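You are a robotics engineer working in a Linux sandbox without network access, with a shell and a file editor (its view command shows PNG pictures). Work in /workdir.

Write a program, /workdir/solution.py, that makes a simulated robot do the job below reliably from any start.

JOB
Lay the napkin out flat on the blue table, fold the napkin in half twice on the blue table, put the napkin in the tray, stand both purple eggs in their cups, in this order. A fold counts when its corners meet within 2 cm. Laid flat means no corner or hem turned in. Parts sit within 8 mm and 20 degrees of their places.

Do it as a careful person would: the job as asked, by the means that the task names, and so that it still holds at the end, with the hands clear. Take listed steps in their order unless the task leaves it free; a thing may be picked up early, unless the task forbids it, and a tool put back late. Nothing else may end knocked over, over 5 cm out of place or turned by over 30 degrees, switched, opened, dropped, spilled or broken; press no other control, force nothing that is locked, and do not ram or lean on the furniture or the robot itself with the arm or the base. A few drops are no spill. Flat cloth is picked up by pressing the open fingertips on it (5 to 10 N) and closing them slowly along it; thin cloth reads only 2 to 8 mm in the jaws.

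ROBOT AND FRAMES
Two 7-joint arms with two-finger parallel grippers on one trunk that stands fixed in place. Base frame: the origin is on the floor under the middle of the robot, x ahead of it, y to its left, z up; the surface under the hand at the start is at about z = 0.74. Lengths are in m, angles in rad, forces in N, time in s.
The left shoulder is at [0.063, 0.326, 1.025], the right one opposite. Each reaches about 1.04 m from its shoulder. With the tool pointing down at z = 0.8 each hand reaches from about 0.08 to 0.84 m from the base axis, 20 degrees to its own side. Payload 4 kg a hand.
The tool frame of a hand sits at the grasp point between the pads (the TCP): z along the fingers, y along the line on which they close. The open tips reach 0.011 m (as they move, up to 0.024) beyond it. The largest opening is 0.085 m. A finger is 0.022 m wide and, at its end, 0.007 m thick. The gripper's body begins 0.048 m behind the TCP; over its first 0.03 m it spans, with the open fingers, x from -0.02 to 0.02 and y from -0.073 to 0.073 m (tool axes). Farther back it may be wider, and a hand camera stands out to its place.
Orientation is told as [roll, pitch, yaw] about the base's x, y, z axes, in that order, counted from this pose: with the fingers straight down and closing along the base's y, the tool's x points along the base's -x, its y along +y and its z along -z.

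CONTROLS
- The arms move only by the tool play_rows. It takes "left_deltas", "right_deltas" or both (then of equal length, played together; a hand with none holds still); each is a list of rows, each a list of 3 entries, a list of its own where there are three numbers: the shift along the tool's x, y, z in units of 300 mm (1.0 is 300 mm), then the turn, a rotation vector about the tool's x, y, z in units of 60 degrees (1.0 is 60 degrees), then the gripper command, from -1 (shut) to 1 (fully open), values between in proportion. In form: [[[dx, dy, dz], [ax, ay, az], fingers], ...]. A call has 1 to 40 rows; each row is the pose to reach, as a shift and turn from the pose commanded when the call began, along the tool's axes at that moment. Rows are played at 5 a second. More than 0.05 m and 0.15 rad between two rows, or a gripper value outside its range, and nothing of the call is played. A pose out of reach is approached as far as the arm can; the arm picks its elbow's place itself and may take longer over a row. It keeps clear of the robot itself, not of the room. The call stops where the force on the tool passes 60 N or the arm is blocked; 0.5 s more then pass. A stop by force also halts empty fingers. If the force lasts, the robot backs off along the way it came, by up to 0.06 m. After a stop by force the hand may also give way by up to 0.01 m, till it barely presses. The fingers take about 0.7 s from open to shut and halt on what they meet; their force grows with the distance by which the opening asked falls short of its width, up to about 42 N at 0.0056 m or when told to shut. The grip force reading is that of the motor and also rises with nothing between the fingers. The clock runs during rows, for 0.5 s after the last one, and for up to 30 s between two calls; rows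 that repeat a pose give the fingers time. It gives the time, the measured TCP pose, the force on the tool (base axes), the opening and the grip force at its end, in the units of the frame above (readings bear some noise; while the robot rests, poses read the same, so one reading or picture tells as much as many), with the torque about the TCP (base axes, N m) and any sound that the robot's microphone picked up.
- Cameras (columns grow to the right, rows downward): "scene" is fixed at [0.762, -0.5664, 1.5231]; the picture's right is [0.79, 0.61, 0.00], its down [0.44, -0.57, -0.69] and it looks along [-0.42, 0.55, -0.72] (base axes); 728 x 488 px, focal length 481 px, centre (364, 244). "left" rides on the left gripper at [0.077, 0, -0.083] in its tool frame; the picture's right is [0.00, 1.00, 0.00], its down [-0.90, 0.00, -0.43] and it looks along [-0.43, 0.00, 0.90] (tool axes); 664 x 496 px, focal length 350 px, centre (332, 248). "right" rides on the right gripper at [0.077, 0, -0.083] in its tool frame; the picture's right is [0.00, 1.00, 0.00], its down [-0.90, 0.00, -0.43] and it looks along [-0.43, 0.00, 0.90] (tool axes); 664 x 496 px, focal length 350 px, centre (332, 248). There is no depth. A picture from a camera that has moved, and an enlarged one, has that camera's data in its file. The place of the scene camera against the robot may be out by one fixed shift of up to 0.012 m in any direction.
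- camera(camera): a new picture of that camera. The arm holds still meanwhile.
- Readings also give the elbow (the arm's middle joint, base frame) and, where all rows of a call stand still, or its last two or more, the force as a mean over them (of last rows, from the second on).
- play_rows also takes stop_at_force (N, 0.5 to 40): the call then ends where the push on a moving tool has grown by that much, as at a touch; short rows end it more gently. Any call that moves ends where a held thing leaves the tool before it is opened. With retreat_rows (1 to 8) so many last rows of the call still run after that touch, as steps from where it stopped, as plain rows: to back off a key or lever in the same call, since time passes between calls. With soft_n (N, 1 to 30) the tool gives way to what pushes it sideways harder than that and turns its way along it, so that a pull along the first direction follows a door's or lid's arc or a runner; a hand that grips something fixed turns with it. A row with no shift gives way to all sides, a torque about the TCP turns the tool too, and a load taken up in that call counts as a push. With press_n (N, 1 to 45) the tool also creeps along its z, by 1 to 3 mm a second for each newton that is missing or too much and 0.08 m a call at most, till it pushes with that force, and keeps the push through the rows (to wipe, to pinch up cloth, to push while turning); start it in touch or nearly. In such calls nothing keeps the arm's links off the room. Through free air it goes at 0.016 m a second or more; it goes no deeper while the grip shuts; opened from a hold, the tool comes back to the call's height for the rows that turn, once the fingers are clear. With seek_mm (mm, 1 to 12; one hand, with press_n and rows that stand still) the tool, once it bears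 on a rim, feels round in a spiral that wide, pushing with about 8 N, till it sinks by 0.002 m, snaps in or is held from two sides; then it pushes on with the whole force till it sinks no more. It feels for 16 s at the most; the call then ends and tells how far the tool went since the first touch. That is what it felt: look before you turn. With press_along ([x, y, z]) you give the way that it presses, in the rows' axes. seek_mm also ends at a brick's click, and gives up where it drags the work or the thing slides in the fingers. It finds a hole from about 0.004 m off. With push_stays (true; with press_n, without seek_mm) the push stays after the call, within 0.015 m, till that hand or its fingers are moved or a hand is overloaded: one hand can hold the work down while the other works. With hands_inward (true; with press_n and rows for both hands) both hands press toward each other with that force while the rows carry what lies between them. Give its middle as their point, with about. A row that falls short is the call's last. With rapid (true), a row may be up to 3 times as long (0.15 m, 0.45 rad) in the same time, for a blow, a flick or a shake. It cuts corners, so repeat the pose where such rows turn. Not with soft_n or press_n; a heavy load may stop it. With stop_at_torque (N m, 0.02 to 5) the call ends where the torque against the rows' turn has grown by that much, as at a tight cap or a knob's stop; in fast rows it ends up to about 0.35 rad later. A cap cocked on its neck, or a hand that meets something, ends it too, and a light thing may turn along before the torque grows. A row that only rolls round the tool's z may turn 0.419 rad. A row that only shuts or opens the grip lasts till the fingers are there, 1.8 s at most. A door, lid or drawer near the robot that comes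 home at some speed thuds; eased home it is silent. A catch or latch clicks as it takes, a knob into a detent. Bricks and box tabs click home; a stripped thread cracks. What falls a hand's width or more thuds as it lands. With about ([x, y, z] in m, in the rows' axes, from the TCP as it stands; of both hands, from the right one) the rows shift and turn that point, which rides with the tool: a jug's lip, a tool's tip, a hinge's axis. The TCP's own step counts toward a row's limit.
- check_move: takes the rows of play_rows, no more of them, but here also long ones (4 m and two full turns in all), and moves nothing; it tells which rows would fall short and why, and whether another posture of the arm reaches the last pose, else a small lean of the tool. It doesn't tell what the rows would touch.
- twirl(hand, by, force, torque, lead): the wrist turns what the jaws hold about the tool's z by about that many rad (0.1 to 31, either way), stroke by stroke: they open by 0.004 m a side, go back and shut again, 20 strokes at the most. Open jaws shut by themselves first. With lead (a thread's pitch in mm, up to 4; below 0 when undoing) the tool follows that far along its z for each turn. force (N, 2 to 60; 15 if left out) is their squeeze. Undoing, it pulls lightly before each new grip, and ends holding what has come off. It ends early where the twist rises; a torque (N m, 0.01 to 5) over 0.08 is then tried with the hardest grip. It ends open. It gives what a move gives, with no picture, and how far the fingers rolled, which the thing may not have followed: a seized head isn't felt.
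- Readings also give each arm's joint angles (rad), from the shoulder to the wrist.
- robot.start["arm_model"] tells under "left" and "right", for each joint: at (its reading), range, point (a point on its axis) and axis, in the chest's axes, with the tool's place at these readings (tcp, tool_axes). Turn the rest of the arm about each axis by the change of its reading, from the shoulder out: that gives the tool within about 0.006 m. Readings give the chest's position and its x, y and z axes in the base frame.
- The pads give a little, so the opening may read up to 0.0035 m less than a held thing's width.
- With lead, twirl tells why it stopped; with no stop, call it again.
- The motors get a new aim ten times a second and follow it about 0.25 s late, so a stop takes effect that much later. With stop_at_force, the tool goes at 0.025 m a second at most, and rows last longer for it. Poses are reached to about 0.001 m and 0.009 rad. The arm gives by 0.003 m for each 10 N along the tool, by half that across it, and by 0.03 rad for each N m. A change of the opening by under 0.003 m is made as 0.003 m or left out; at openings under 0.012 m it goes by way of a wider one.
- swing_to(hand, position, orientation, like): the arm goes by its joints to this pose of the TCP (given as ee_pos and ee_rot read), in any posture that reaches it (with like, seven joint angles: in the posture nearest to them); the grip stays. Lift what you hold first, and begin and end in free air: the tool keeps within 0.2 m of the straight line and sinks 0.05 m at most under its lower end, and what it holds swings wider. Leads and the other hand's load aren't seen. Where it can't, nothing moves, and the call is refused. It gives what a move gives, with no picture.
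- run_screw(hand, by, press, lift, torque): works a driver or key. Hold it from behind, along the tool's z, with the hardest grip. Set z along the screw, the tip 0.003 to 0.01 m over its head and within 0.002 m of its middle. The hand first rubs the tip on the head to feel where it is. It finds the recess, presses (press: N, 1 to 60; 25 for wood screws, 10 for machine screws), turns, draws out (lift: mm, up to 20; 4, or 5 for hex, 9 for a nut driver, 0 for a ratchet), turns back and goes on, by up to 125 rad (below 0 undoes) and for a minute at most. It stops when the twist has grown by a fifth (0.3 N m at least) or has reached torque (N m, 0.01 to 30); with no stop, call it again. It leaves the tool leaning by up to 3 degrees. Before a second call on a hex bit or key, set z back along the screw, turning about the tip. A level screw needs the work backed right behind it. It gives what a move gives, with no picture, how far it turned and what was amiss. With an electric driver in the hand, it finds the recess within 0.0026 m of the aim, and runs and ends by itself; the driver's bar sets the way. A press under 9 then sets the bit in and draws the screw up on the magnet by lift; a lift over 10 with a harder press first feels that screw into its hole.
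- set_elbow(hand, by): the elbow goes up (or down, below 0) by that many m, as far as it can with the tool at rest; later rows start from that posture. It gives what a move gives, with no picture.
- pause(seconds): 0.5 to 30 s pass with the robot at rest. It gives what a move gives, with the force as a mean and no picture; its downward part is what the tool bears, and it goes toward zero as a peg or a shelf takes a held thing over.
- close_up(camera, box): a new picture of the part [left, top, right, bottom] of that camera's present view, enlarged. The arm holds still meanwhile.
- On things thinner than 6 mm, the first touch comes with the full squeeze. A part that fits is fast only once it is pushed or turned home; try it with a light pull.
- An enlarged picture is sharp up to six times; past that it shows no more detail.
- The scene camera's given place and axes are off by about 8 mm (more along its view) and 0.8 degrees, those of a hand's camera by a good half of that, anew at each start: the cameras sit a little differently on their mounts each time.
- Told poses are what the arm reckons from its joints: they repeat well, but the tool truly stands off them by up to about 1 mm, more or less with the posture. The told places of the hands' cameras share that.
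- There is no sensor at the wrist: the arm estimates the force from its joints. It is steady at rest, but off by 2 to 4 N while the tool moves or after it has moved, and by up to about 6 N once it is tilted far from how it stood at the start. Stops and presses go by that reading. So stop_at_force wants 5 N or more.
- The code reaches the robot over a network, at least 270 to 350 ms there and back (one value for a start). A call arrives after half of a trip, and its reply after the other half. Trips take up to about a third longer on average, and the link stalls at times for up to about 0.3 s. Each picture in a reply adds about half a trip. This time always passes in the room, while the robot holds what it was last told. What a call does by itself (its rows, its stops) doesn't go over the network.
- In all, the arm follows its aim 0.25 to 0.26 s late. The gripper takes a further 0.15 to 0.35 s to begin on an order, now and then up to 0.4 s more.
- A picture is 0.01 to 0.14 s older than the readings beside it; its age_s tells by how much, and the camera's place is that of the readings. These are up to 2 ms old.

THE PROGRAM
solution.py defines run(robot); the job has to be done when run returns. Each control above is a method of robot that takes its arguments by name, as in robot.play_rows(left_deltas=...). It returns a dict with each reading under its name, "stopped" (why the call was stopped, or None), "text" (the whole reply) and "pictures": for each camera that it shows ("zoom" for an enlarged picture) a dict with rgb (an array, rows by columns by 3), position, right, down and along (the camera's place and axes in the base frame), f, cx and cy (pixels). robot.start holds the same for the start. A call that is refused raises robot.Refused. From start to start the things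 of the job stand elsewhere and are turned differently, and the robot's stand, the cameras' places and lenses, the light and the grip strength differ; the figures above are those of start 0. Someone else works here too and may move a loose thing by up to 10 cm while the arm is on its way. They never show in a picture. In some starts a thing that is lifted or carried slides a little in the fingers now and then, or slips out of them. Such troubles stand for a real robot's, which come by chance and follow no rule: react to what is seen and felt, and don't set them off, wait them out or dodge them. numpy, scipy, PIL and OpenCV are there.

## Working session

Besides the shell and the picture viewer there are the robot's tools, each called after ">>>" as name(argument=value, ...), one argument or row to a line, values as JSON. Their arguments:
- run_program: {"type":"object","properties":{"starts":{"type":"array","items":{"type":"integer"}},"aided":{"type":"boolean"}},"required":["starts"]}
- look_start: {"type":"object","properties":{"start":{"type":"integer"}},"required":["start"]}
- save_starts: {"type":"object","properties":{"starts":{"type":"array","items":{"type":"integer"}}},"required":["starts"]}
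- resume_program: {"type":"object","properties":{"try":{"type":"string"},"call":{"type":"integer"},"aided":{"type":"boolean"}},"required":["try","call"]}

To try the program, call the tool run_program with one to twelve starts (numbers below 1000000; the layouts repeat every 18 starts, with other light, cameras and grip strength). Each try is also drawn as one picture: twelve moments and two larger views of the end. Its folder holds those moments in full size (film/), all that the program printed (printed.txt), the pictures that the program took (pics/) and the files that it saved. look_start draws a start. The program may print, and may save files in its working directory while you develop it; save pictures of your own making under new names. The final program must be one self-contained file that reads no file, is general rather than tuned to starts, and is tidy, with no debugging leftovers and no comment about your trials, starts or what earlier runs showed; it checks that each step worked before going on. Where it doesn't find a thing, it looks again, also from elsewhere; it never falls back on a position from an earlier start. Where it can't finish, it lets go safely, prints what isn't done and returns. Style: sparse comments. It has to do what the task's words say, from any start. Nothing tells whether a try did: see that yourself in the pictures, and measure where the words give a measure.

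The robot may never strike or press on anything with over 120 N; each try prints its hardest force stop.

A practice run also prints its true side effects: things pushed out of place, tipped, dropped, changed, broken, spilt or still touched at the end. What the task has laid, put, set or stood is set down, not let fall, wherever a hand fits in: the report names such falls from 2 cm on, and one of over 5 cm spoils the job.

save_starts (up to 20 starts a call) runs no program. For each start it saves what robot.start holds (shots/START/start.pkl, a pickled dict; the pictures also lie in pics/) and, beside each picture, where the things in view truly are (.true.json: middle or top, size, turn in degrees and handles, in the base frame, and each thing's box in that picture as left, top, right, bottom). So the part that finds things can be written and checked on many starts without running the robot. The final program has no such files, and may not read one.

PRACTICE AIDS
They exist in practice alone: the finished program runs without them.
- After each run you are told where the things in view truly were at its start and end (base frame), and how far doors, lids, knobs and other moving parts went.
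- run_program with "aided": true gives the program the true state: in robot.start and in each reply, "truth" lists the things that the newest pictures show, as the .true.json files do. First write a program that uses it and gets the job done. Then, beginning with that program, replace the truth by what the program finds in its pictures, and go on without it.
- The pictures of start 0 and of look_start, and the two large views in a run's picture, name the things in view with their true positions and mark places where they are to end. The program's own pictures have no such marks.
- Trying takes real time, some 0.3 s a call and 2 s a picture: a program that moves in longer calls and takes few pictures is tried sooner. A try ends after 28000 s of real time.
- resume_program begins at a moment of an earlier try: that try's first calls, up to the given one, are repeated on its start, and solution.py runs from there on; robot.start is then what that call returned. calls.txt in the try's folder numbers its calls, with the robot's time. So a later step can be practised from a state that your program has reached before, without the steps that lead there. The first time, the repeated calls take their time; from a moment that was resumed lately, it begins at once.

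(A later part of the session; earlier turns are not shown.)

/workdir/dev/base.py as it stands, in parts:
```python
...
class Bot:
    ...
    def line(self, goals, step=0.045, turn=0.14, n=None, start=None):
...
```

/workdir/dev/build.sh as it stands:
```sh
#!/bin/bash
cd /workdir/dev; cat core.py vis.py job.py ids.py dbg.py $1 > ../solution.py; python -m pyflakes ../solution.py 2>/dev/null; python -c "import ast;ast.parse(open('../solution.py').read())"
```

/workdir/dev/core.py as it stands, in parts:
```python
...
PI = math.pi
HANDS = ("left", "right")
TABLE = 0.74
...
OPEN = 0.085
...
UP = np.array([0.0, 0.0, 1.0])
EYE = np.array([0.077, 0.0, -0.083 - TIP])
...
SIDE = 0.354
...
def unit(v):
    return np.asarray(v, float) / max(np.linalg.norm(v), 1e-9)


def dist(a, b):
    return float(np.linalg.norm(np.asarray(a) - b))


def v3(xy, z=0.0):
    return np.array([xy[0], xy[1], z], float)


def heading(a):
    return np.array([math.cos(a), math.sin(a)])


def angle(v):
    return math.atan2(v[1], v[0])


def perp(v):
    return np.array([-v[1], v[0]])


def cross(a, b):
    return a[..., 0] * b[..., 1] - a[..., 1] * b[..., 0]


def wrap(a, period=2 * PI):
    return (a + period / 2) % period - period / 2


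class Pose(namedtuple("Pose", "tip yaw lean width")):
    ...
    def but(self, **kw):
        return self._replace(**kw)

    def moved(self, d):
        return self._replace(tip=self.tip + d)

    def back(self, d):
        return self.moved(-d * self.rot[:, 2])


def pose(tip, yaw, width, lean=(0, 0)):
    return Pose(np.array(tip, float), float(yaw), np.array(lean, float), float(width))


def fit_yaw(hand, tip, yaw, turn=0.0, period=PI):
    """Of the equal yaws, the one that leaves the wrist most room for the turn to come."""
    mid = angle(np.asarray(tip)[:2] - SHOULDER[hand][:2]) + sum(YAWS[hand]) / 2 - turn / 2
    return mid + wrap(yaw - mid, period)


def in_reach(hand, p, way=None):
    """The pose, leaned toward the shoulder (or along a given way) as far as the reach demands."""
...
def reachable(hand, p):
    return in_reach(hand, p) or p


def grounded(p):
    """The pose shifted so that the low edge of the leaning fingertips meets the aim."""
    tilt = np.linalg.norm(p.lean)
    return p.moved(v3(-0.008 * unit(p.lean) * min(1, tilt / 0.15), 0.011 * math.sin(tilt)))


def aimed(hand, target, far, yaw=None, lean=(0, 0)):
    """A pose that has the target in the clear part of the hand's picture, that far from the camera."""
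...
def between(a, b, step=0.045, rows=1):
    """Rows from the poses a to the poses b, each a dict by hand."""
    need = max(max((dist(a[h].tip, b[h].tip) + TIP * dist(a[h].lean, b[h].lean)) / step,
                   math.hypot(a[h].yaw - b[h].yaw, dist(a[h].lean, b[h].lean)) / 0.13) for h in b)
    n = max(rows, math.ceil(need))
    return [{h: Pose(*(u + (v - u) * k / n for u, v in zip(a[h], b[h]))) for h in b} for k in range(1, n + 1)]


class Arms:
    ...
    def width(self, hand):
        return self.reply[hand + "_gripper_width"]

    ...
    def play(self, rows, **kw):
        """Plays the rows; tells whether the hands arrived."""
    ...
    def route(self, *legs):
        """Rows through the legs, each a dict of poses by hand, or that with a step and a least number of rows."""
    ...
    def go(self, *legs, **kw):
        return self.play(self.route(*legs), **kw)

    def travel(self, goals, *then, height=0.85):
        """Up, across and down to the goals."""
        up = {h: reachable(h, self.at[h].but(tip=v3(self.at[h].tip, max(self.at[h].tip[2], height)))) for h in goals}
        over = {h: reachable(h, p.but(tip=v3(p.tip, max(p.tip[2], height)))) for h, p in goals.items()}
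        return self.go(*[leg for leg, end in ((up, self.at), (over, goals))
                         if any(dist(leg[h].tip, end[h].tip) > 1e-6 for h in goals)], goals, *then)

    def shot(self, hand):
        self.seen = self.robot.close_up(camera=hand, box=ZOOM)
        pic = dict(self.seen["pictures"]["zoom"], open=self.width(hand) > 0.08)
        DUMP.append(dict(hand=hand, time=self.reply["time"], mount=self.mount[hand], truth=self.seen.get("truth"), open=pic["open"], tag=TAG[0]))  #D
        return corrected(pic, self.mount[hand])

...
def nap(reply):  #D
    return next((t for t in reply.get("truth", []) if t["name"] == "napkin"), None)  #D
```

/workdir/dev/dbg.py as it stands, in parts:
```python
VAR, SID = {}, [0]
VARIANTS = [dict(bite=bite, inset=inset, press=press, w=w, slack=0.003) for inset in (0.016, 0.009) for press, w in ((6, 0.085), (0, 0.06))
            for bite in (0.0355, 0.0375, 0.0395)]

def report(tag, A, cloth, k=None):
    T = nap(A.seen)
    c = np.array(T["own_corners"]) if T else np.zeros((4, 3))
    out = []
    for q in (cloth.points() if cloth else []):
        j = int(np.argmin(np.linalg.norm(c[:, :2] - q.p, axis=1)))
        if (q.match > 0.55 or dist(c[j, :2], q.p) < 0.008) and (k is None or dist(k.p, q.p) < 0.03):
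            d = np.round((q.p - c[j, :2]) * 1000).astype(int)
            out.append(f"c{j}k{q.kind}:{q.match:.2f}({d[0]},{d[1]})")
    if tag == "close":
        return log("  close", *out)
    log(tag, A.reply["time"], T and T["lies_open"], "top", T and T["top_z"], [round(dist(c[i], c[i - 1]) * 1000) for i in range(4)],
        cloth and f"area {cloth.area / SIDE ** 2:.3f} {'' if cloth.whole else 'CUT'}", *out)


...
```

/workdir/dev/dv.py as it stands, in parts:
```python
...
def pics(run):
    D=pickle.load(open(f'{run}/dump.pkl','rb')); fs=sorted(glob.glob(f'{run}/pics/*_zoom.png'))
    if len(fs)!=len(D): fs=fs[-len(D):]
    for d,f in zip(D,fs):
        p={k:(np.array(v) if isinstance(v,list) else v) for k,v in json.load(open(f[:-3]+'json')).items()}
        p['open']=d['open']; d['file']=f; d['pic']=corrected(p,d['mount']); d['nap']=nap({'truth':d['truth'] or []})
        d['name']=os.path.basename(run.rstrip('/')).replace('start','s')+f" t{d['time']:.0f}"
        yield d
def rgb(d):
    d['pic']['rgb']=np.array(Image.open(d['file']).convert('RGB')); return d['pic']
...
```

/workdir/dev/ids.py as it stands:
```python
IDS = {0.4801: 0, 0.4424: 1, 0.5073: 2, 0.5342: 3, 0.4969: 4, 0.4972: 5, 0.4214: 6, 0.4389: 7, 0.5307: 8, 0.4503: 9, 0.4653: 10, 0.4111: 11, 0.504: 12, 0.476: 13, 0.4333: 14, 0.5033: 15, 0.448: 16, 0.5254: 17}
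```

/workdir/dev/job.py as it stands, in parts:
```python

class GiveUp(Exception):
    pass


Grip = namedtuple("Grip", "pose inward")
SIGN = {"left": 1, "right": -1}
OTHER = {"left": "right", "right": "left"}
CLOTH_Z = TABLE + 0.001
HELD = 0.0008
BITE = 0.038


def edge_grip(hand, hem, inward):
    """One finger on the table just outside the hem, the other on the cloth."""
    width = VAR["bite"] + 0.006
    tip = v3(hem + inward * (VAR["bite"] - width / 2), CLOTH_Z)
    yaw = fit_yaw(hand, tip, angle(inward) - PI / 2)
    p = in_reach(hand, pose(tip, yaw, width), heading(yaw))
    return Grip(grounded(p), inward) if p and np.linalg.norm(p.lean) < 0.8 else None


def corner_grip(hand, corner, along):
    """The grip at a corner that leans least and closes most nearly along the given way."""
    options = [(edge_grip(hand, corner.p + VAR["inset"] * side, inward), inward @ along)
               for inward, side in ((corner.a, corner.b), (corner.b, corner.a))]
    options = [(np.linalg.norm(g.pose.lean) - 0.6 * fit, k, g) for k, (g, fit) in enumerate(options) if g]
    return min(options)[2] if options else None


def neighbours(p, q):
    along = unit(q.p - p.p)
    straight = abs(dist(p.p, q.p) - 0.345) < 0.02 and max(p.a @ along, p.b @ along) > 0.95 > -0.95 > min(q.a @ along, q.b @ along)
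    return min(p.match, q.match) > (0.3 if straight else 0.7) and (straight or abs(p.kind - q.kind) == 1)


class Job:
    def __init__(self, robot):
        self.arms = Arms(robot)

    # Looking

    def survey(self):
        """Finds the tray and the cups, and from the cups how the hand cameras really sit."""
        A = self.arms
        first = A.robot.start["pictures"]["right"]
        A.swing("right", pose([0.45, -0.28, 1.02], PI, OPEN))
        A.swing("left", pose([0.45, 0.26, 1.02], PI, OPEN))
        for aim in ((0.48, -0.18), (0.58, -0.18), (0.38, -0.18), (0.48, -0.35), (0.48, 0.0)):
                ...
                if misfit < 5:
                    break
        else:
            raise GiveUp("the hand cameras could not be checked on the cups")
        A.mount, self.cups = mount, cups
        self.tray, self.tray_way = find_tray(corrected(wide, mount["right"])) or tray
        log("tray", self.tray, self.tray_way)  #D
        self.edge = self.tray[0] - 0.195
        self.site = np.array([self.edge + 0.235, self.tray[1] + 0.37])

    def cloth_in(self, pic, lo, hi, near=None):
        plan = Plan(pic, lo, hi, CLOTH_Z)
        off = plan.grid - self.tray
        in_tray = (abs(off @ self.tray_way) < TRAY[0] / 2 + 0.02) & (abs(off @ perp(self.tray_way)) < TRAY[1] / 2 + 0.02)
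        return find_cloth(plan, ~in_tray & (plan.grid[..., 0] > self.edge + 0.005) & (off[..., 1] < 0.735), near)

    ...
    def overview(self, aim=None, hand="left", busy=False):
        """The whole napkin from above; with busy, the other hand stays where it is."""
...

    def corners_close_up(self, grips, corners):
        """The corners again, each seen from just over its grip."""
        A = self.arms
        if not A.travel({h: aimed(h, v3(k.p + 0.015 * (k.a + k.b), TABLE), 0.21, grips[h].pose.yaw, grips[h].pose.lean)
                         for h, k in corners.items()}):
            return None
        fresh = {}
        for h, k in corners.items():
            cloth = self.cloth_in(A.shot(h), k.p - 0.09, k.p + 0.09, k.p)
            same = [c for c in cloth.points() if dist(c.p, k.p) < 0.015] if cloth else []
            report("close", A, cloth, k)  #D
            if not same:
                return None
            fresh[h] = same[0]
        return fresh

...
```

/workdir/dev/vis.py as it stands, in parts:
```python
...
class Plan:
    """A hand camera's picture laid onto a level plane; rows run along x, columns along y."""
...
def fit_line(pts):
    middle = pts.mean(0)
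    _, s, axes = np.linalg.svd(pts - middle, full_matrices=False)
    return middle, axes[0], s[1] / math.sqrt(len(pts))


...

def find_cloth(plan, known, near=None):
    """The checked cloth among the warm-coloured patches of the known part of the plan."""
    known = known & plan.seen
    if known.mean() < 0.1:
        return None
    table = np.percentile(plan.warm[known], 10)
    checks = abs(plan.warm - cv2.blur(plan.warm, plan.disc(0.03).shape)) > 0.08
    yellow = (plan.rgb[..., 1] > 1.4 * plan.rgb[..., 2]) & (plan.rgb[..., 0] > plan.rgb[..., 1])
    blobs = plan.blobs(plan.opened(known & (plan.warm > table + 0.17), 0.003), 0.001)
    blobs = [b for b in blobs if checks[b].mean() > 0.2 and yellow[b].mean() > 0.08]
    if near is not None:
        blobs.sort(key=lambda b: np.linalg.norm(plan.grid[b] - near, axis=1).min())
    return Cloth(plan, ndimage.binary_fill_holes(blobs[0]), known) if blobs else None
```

View /workdir/w/m.png

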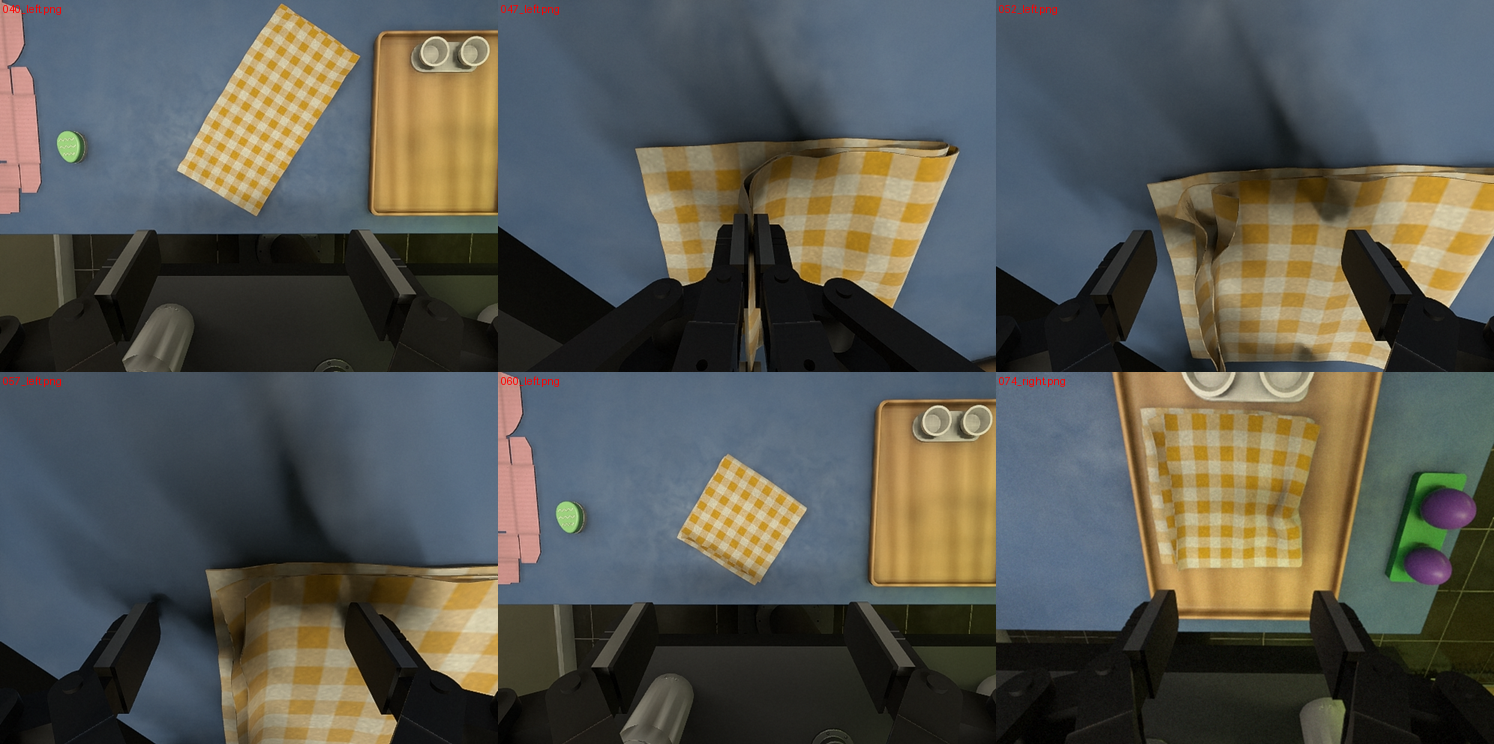

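```bash
cd /workdir/dev; cp job.py job_old.py; python - <<'EOF'
s=open('job.py').read()
head='''

class GiveUp(Exception):
    pass


Grip = namedtuple("Grip", "pose inward turn")
Hold = namedtuple("Hold", "p inward corner")
SIGN = {"left": 1, "right": -1}
OTHER = {"left": "right", "right": "left"}
CLOTH_Z = TABLE + 0.001
HELD = 0.0008
BITE = (0.007, 0.052)
DEEP = BITE[1] / math.sqrt(2)


def on_table(hand, p):
    """The pose within reach, leaning if it can so that both fingertips stay level."""
    level = in_reach(hand, p, heading(p.yaw))
    return grounded(level if level and np.linalg.norm(level.lean) < 0.8 else reachable(hand, p))


def grip_at(hand, point, inward, bite, then=None):
    """A pinch with the fingers that far inward of the point, and room in the wrist to face another way then."""
    tip = v3(point + inward * np.mean(bite), CLOTH_Z)
    turn = 0 if then is None else np.clip(wrap(angle(then) - angle(inward)), -1.7, 1.7)
    return Grip(on_table(hand, pose(tip, fit_yaw(hand, tip, angle(inward) - PI / 2, turn), bite[1] - bite[0])), inward, turn)


def room(poses):
    """The gap between the two hands, each taken as a few balls."""
    balls = [[(p.back(d).tip, r) for d, r in ((0.03, 0.035), (0.1, 0.055), (0.17, 0.05), (0.25, 0.06), (0.33, 0.07))]
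             + [(p.tip + p.rot @ EYE, 0.04)] for p in poses.values()]
    return min(dist(p, q) - r - s for p, r in balls[0] for q, s in balls[1]) if len(balls) == 2 else 1


def neighbours(p, q):
    along = unit(q.p - p.p)
    straight = abs(dist(p.p, q.p) - 0.345) < 0.02 and max(p.a @ along, p.b @ along) > 0.95 > -0.95 > min(q.a @ along, q.b @ along)
    return min(p.match, q.match) > (0.3 if straight else 0.7) and (straight or abs(p.kind - q.kind) == 1)


def spread_grips(holds, way):
    return {h: grip_at(h, k.p, k.inward, BITE, np.array([-way, -SIGN[h]])) for h, k in holds.items()}


def best_holds(cloth, tried):
    """Where the two hands should take the napkin to spread it, and whether to lay it along x or against it."""
    holds = [Hold(k.p, unit(k.a + k.b), k) for k in cloth.points() if k.match > 0.3]
    for a in np.arange(12) * PI / 6:
        p = max(cloth.line[cloth.true], key=lambda p: p @ heading(a))
        if all(dist(p, k.p) > 0.02 for k in holds):
            holds.append(Hold(p, unit(unit(cloth.middle - p) - heading(a)), None))
    options = []
    for left in holds:
        for right in holds:
            span, (dx, dy) = dist(left.p, right.p), left.p - right.p
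            true = [bool(k.corner) and k.corner.match > 0.7 for k in (left, right)]
            pair = left.corner and right.corner and neighbours(left.corner, right.corner)
            if dy < (0.03 if dx < 0 else 0.1) or span < 0.12:
                continue
            way = 1 if cloth.area < 0.07 else np.sign((left.p - cloth.middle) @ perp(right.p - left.p))
            grips = spread_grips({"left": left, "right": right}, way)
            worth = 3 if pair else sum(true) == 1
            worth += 4 * min(span, 0.3) - 20 * max(span - 0.37, 0) - abs(dx) - 0.1 * way
            worth -= sum(2 * max(np.linalg.norm(g.pose.lean) - 0.4, 0) for g in grips.values())
            worth -= 1.5 * sum(dist(left.p, p) + dist(right.p, q) < 0.05 for p, q in tried)
            if room({h: g.pose for h, g in grips.items()}) > 0.01:
                options.append((worth, {"left": left, "right": right}, way))
    return max(options, key=lambda option: option[0])[1:] if options else None


class Job:
    def __init__(self, robot):
        self.arms = Arms(robot)

'''
i=s.index("    # Looking"); j=s.index("    def corners_close_up")
look=s[i:j].replace("self.site = np.array([self.edge + 0.235, self.tray[1] + 0.37])","self.site = np.array([max(self.edge + 0.04, 0.31) + SIDE / 2, self.tray[1] + 0.37])")
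rest='''    def close_looks(self, grips, points):
        """The napkin round each point, seen from just over the grip there."""
        A = self.arms
        views = {h: aimed(h, v3(p, TABLE), 0.21, grips[h].pose.yaw, grips[h].pose.lean) for h, p in points.items()}
        if room(views) < 0.01:
            views = {h: g.pose.back(0.12).but(width=OPEN) for h, g in grips.items()}
        A.travel(views)
        return {h: self.cloth_in(A.shot(h), p - 0.09, p + 0.09, p) for h, p in points.items()}

    def confirmed(self, holds, grips):
        """The holds as they look from close by, or None if the napkin is no longer there."""
        fresh = {}
        for h, cloth in self.close_looks(grips, {h: k.p + 0.02 * k.inward for h, k in holds.items()}).items():
            k = holds[h]
            if not cloth or np.linalg.norm(cloth.line[cloth.true] - k.p, axis=1).min(initial=1) > 0.02:
                return None
            report("close", self.arms, cloth, k)  #D
            same = [c for c in cloth.points() if dist(c.p, k.p) < 0.025 and c.match > 0.6]
            fresh[h] = Hold(same[0].p, unit(same[0].a + same[0].b), same[0]) if same else k
        return fresh

    # Handling cloth

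    def pinch(self, grips, sweep=1.0):
        """Presses the open fingertips down and shuts them, the outer one sweeping in; tells whether all hold cloth."""
        A = self.arms
        todo = grips
        for deeper in (0, 0.006):
            poses = {h: g.pose.moved(v3(g.inward) * deeper) for h, g in todo.items()}
            if deeper:
                A.play([{h: A.at[h].but(width=p.width) for h, p in poses.items()}] * 3)
            if not A.travel({h: p.back(0.05) for h, p in poses.items()}, ({h: p.back(0.005) for h, p in poses.items()}, 0.03), height=0.79):
                return False
            now = dict(A.at)
            A.play([{h: now[h].but(width=now[h].width * f).moved(v3(g.inward) * sweep * now[h].width / 2 * (1 - f)) for h, g in todo.items()}
                    for f in (1, 1, 1, 1, 1, 0.87, 0.74, 0.61, 0.48, 0.35, 0, 0, 0)], press_n=7)
            log("  pinch", A.reply["time"], [(h, np.round(A.at[h].lean, 2).tolist(), round(A.at[h].yaw, 2), A.width(h)) for h in todo])  #D
            todo = {h: g for h, g in grips.items() if A.width(h) < HELD}
            if not todo:
                return True
        return False

    def holding(self, hands=HANDS):
        return all(HELD < self.arms.width(h) < 0.02 for h in hands)

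    def carry(self, *legs):
        """Goes through the legs, also after one hand has lost the cloth; tells whether all hands still hold it."""
        A = self.arms
        hands = list(legs[0][0])
        rows = A.route(*legs)
        for _ in range(4):
            if A.play(rows) or "left the tool" not in (A.reply["stopped"] or ""):
                break
            log("  lost", [A.width(h) for h in hands])  #D
            if all(A.width(h) < HELD for h in hands):
                break
            i = min(range(len(rows)), key=lambda i: dist(rows[i][hands[0]].tip, A.at[hands[0]].tip))
            rows = between(A.at, rows[i]) + rows[i + 1:]
        return not A.reply["stopped"] and self.holding(hands)

    def let_go(self, hands=HANDS, width=0.05):
        A = self.arms
        if any(A.at[h].tip[2] > 0.78 and self.holding([h]) for h in hands):
            A.go(({h: reachable(h, A.at[h].but(tip=v3(A.at[h].tip, 0.765))) for h in hands}, 0.025))
        now = {h: A.at[h].but(width=max(width, A.at[h].width)) for h in hands}
        A.play([now] * 3 + between(now, {h: p.back(0.06) for h, p in now.items()}, 0.025))

    def smooth_out(self, outward, width=OPEN):
        """Opens the pressed pinches so that the outer finger strokes the pleat flat."""
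        now = dict(self.arms.at)
        self.arms.play([{h: now[h].but(width=width * f).moved(v3(way) * width / 2 * f) for h, way in outward.items()}
                        for f in [0] * 4 + list(np.linspace(0.15, 1, 9)) + [1]], press_n=6)

    # Laying flat

    def spread(self, grips, way):
        """Hangs the napkin from both hands, draws it taut and lays it down, trailing, along x or against it."""
        A = self.arms
        end = self.site[0] + way * (SIDE / 2 - DEEP)

        def at(back, z, span):
            row = {h: pose([end - way * back, self.site[1] + SIGN[h] * span / 2, z], g.pose.yaw + g.turn, 0) for h, g in grips.items()}
            return {h: on_table(h, p) if z < 0.8 else reachable(h, p) for h, p in row.items()}

        span = min(dist(A.at["left"].tip, A.at["right"].tip), 0.265)
        while room(at(0.25, 1.13, span)) < 0.01:
            span += 0.01
        if self.carry(({h: reachable(h, A.at[h].moved(0.06 * UP)) for h in HANDS}, 0.02), (at(0.25, 1.13, span), 0.04)):
            A.go((at(0.25, 1.13, 0.42), 0.005), stop_at_force=6)
            span = dist(A.at["left"].tip, A.at["right"].tip) - 0.02
        top = at(0.39, 1.12, span)
        if self.carry((top, 0.02), (top, 1, 4), (at(0.025, 0.765, span), 0.025), (at(0, TABLE + 0.004, span), 0.012)):
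            self.smooth_out({h: unit([way, SIGN[h]]) for h in HANDS})
        log("  laid", A.reply["time"], way, span)  #D

    def flatten(self):
        """Gives the four corners of the napkin once it lies flat."""
        aim, tried = self.site + (0.06, 0), []
        for _ in range(7):
            cloth = self.overview(aim)
            aim, square = None, cloth.square()
            if square is not None:
                return square
            choice = best_holds(cloth, tried)
            if not choice:
                raise GiveUp("no hold")
            holds, way = choice
            log("CYCLE", way, *[x for k in holds.values() for x in (k.p, k.corner and round(k.corner.match, 2))])  #D
            tried.append([k.p for k in holds.values()])
            holds = self.confirmed(holds, spread_grips(holds, way))
            if holds:
                grips = spread_grips(holds, way)
                if self.pinch(grips):
                    self.spread(grips, way)
                self.let_go()
        raise GiveUp("the napkin would not lie flat")

    # Folding

    def fold_once(self, square):
        """Lifts the napkin by its middle line, so that it hangs doubled, and lays it down aslant."""
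        A = self.arms
        left = max(range(4), key=lambda i: square[i][1] + square[i - 1][1])
        grips = {}
        for h, i in (("left", left), ("right", left - 2)):
            hem, along = (square[i] + square[i - 1]) / 2, unit(square[i] - square[i - 1])
            grips[h] = grip_at(h, hem + 0.018 * perp(along), along, (-0.025, 0.025), Rot.from_rotvec(UP * SLANT).apply(v3(along)))
        if not self.pinch(grips, sweep=0):
            return self.let_go()
        ends = [A.at[h].tip[:2] for h in HANDS]
        start, span, first = np.mean(ends, 0), dist(*ends) - 0.002, angle(ends[0] - ends[1])
        turn = PI / 2 + SLANT - first
        goal = self.site + (0.02, -0.02) - heading(SLANT) * SIDE / 4

        def at(middle, z, part=1.0):
            row = {h: pose(v3(middle + SIGN[h] * span / 2 * heading(first + turn * part), z), g.pose.yaw + turn * part, 0) for h, g in grips.items()}
            return {h: grounded(reachable(h, p)) for h, p in row.items()}

        over, high = goal + heading(SLANT) * (SIDE / 2 + VAR["ahead"]), TABLE + SIDE / 2 + VAR["high"]
        self.carry((at(start, high, 0), 0.025), *[(at(start + (over - start) * t, high, t), 0.025) for t in (0.25, 0.5, 0.75, 1)],
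                   (at(over, high), 1, 5), (at(goal + heading(SLANT) * 0.03, TABLE + 0.025), 0.018), (at(goal, TABLE + 0.01), 0.012))
        self.let_go(width=0.025)


SLANT = 1.0
'''
open('job.py','w').write(head+look+rest)
v=open('vis.py').read()
v=v.replace('''

def find_cloth(''','''
    def frame(self):
        """The four corners of the outline's straight sides, anticlockwise."""
        box = cv2.boxPoints(cv2.minAreaRect(self.line.astype(np.float32))).astype(float)
        box = box if cross(box[1] - box[0], box[2] - box[1]) > 0 else box[::-1]
        sides = []
        for p, q in zip(box, np.roll(box, -1, 0)):
            along, depth = (self.line - p) @ unit(q - p), (self.line - p) @ perp(unit(q - p))
            sides.append(fit_line(self.line[(along > 0.03) & (along < dist(p, q) - 0.03) & (depth < 0.05)])[:2])
        return np.array([m + a * cross(k - m, b) / cross(a, b) for (m, a), (k, b) in zip(sides, sides[-1:] + sides)])

    def square(self):
        """The napkin's corners, anticlockwise, if it lies flat with no corner or hem turned in."""
        if not self.whole or self.area < 0.9 * SIDE ** 2:
            return None
        points = self.points()
        corners = [min(points, key=lambda k: dist(k.p, p)) for p in self.frame()]
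        square = np.array([k.p for k in corners])
        sides = np.roll(square, -1, 0) - square
        dent = np.min([(self.line - p) @ perp(unit(side)) for p, side in zip(square, sides)], 0).max()
        shortest, worst = np.linalg.norm(sides, axis=1).min(), min(k.match for k in corners)
        log("  square", float(self.area / SIDE ** 2), float(shortest), float(worst), float(dent), [k.kind for k in corners])  #D
        return square if self.area > 0.95 * SIDE ** 2 and shortest > 0.338 and worst > 0.5 and dent < 0.012 else None


def find_cloth(''')
open('vis.py','w').write(v)
d=open('dbg.py').read()
i=d.index("VARIANTS ="); j=d.index("def report")
open('dbg.py','w').write(d[:i]+"\n\n"+d[j:])
EOF
cat > t6.py <<'EOF'
import sys; sys.path.insert(0,'/workdir/dev')
from dv import *
exec(open('/workdir/dev/job.py').read())
def log(*a): print(*[np.round(x,3).tolist() if isinstance(x,(np.ndarray,float)) else x for x in a])
import dv; dv.log=log
for r in sys.argv[1:]:
    for d in pics(r):
        T=d['nap']
        if not T or d['pic']['position'][2]<1.2 or T['lies_open']<0.88: continue
        c=np.array(T['centre'][:2]); pl=Plan(rgb(d),c-0.3,c+0.3,0.741)
        k=find_cloth(pl,(abs(pl.grid[...,1]-c[1])<0.23)&(abs(pl.grid[...,0]-c[0])<0.21))
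        q=np.array(T['own_corners'])
        print(d['name'],T['lies_open'],T['top_z'],[round(dist(q[i],q[i-1])*1000) for i in range(4)],end=' ')
        s=k.square(); print('   ',s is not None)
EOF
python t6.py ../runs/018_start{0,3,5,6,7,12,14,16} 2>&1 | paste - - | head -40
```

```text
018_s0 t46 0.89 0.768 [358, 350, 250, 351]   square 0.904 0.0 0.947 0.0 [2, 1, 1, 1]	    False
018_s0 t80 0.96 0.752 [336, 339, 338, 354]   square 0.988 0.34 0.807 0.005 [1, 2, 1, 0]	    True
018_s0 t111 0.97 0.753 [348, 345, 334, 348]   square 0.995 0.337 0.836 0.007 [2, 1, 0, 1]	    False
018_s0 t142 0.97 0.755 [344, 348, 328, 349]   square 0.983 0.331 0.859 0.005 [2, 1, 0, 0]	    False
018_s0 t174 0.98 0.752 [344, 346, 338, 356]   square 1.003 0.34 0.389 0.006 [2, 1, 0, 0]	    False
018_s0 t205 0.97 0.753 [351, 345, 341, 356]   square 0.992 0.343 0.726 0.017 [1, 2, 1, 0]	    False
018_s0 t236 0.92 0.755 [263, 354, 305, 314]   square 0.929 0.0 0.287 0.0 [2, 2, 0, 0]	    False
018_s3 t78 0.99 0.753 [348, 356, 345, 351]   square 1.003 0.345 0.416 0.004 [0, 2, 1, 0]	    False
018_s3 t110 0.95 0.75 [324, 358, 321, 351]   square 0.967 0.335 0.907 0.003 [1, 1, 0, 0]	    False
018_s3 t174 0.94 0.762 [309, 353, 288, 319]   square 0.951 0.0 0.014 0.0 [0, 1, 1, 0]	    False
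018_s5 t91 0.96 0.751 [335, 341, 352, 350]   square 0.968 0.337 0.839 0.006 [2, 1, 0, 1]	    False
018_s5 t123 0.94 0.757 [344, 351, 325, 330]   square 0.954 0.326 0.392 0.013 [1, 2, 1, 0]	    False
018_s5 t158 0.94 0.761 [337, 352, 318, 339]   square 0.955 0.33 0.459 0.006 [1, 2, 1, 1]	    False
018_s5 t189 0.94 0.754 [329, 348, 323, 345]   square 0.951 0.0 0.841 0.0 [2, 2, 1, 1]	    False
018_s5 t224 0.9 0.756 [323, 319, 299, 325]   square 0.92 0.312 0.138 0.011 [2, 1, 1, 1]	    False
018_s5 t255 0.88 0.765 [302, 329, 278, 317]     False	018_s5 t289 0.9 0.761 [317, 291, 297, 334]   square 0.921 0.0 0.047 0.0 [1, 1, 1, 1]
    False	018_s6 t48 0.88 0.764 [348, 349, 318, 319]   square 0.929 0.325 0.427 0.017 [2, 1, 0, 1]
    False	018_s6 t80 0.98 0.751 [345, 355, 343, 350]   square 1.04 0.351 0.65 0.003 [1, 2, 1, 0]
    True	018_s6 t112 0.98 0.751 [325, 357, 347, 311]   square 1.039 0.313 0.049 0.004 [2, 0, 0, 1]
    False	018_s7 t82 0.96 0.755 [325, 309, 321, 349]   square 0.969 0.291 0.014 0.002 [2, 1, 1, 0]
    False	018_s7 t113 0.97 0.75 [345, 330, 334, 353]   square 0.987 0.0 0.808 0.0 [2, 2, 1, 0]
    False	018_s7 t144 0.92 0.756 [327, 343, 317, 353]   square 0.935 0.313 0.436 0.006 [1, 1, 1, 0]
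    False	018_s7 t176 0.98 0.756 [352, 345, 340, 355]   square 1.001 0.342 0.12 0.002 [2, 1, 0, 1]
    False	018_s7 t207 0.93 0.756 [327, 347, 324, 355]   square 0.941 0.327 -0.004 0.007 [1, 1, 1, 0]
    False	018_s7 t239 0.93 0.756 [324, 344, 289, 348]   square 0.935 0.0 0.21 0.0 [1, 1, 0, 0]
    False	018_s14 t47 0.96 0.76 [354, 352, 334, 350]   square 0.986 0.333 0.906 0.01 [2, 1, 0, 1]
    False	018_s14 t82 0.98 0.751 [347, 320, 332, 349]   square 0.993 0.29 0.189 0.002 [0, 2, 1, 0]
    False	018_s14 t113 0.97 0.751 [350, 334, 334, 346]   square 1.001 0.0 0.898 0.0 [2, 1, 0, 2]
    False	018_s14 t143 0.94 0.754 [344, 330, 333, 347]   square 0.969 0.334 0.109 0.006 [0, 2, 1, 0]
    False	018_s14 t176 0.92 0.762 [286, 332, 338, 351]   square 0.952 0.304 0.283 0.003 [1, 1, 1, 0]
    False	018_s16 t78 0.94 0.759 [332, 347, 323, 352]   square 0.959 0.334 0.735 0.005 [2, 1, 0, 0]
    False	018_s16 t108 0.97 0.752 [331, 356, 340, 319]   square 0.99 0.277 -0.27 0.002 [2, 0, 0, 1]
    False	018_s16 t142 0.95 0.754 [337, 341, 337, 333]   square 0.983 0.0 0.638 0.0 [2, 0, 0, 1]
    False	018_s16 t171 0.94 0.761 [311, 351, 314, 323]   square 0.957 0.31 -0.012 0.005 [1, 2, 1, 1]
    False	018_s16 t205 0.93 0.763 [248, 337, 346, 329]   square 0.943 0.276 0.126 0.011 [1, 2, 2, 0]
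    False	018_s16 t236 0.89 0.761 [201, 333, 345, 335]   square 0.908 0.269 0.558 0.014 [1, 2, 1, 1]
    False	018_s16 t269 0.9 0.766 [239, 324, 324, 327]   square 0.916 0.0 0.74 -0.0 [2, 2, 0, 2]
    False	
```

```bash
cd /workdir/dev; python dv.py 4 0.44 390 "d['pic']['position'][2]>1.2 and t<100" ../runs/018_start{0,3,5,6,7,14}
```

```text
(no output)
```

View /workdir/w/m.png

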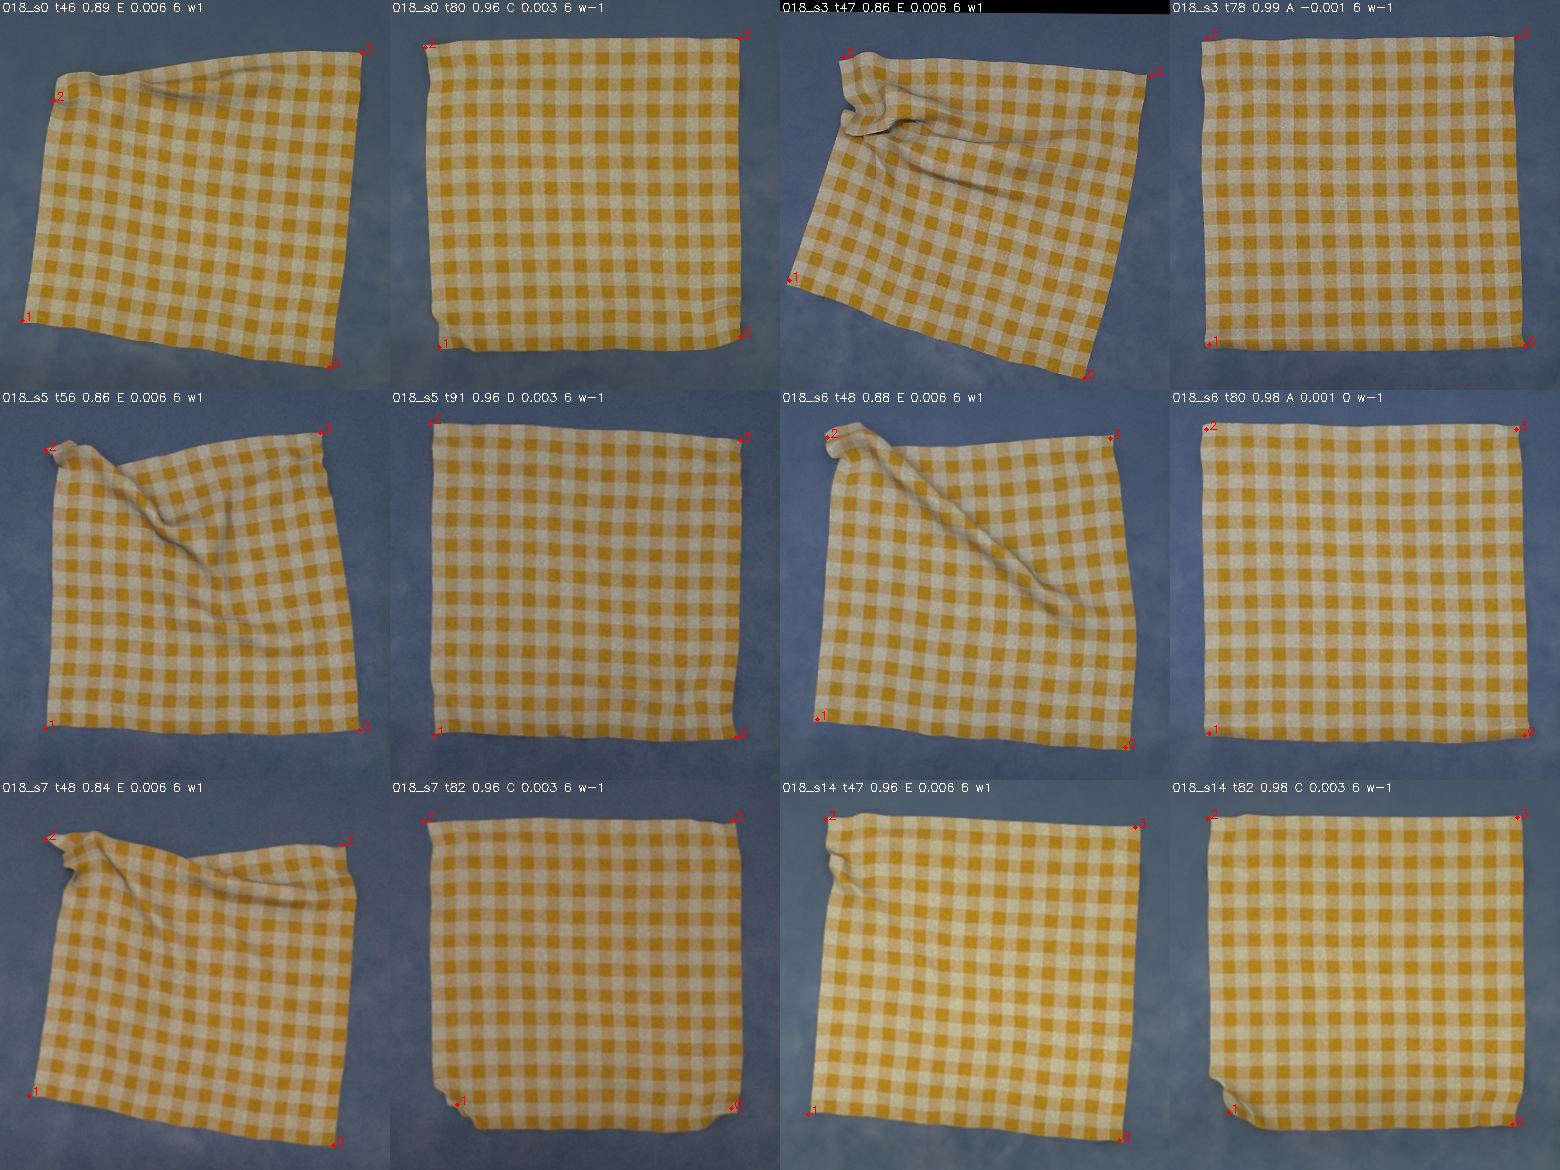

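```bash
cd /workdir/dev; sed -i 's/^BITE = .*/BITE = (0.013, 0.058)/' job.py; sed -i 's/shortest > 0.338 and worst > 0.5/shortest > 0.33 and worst > 0.5/' vis.py
cat >> dbg.py <<'EOF'


def gaps(tag, A):
    T = nap(A.seen)
    if T:
        c = np.array(T["own_corners"])
        log(tag, A.reply["time"], "open", T["lies_open"], "top", T["top_z"], "z", np.round((c[:, 2] - TABLE) * 1000).astype(int),
            "d01,12,23,30,02,13", [round(dist(c[i], c[j]) * 1000) for i, j in ((0, 1), (1, 2), (2, 3), (3, 0), (0, 2), (1, 3))], np.round((c[2] - c[1])[:2] * 1000).astype(int), np.round((c[3] - c[0])[:2] * 1000).astype(int))
EOF
cat > m1.py <<'EOF'


def main(robot):
    J = Job(robot); A = J.arms
    VAR.update(ahead=(0.02, 0.045)[SID[0] % 2], high=(0.045, 0.045, 0.015, 0.015)[SID[0] % 4])
    J.survey()
    square = J.flatten()
    J.fold_once(square)
    J.overview()
    gaps(f"FOLD1 {VAR}", A)
EOF
./build.sh m1.py
```

```text
(no output)
```

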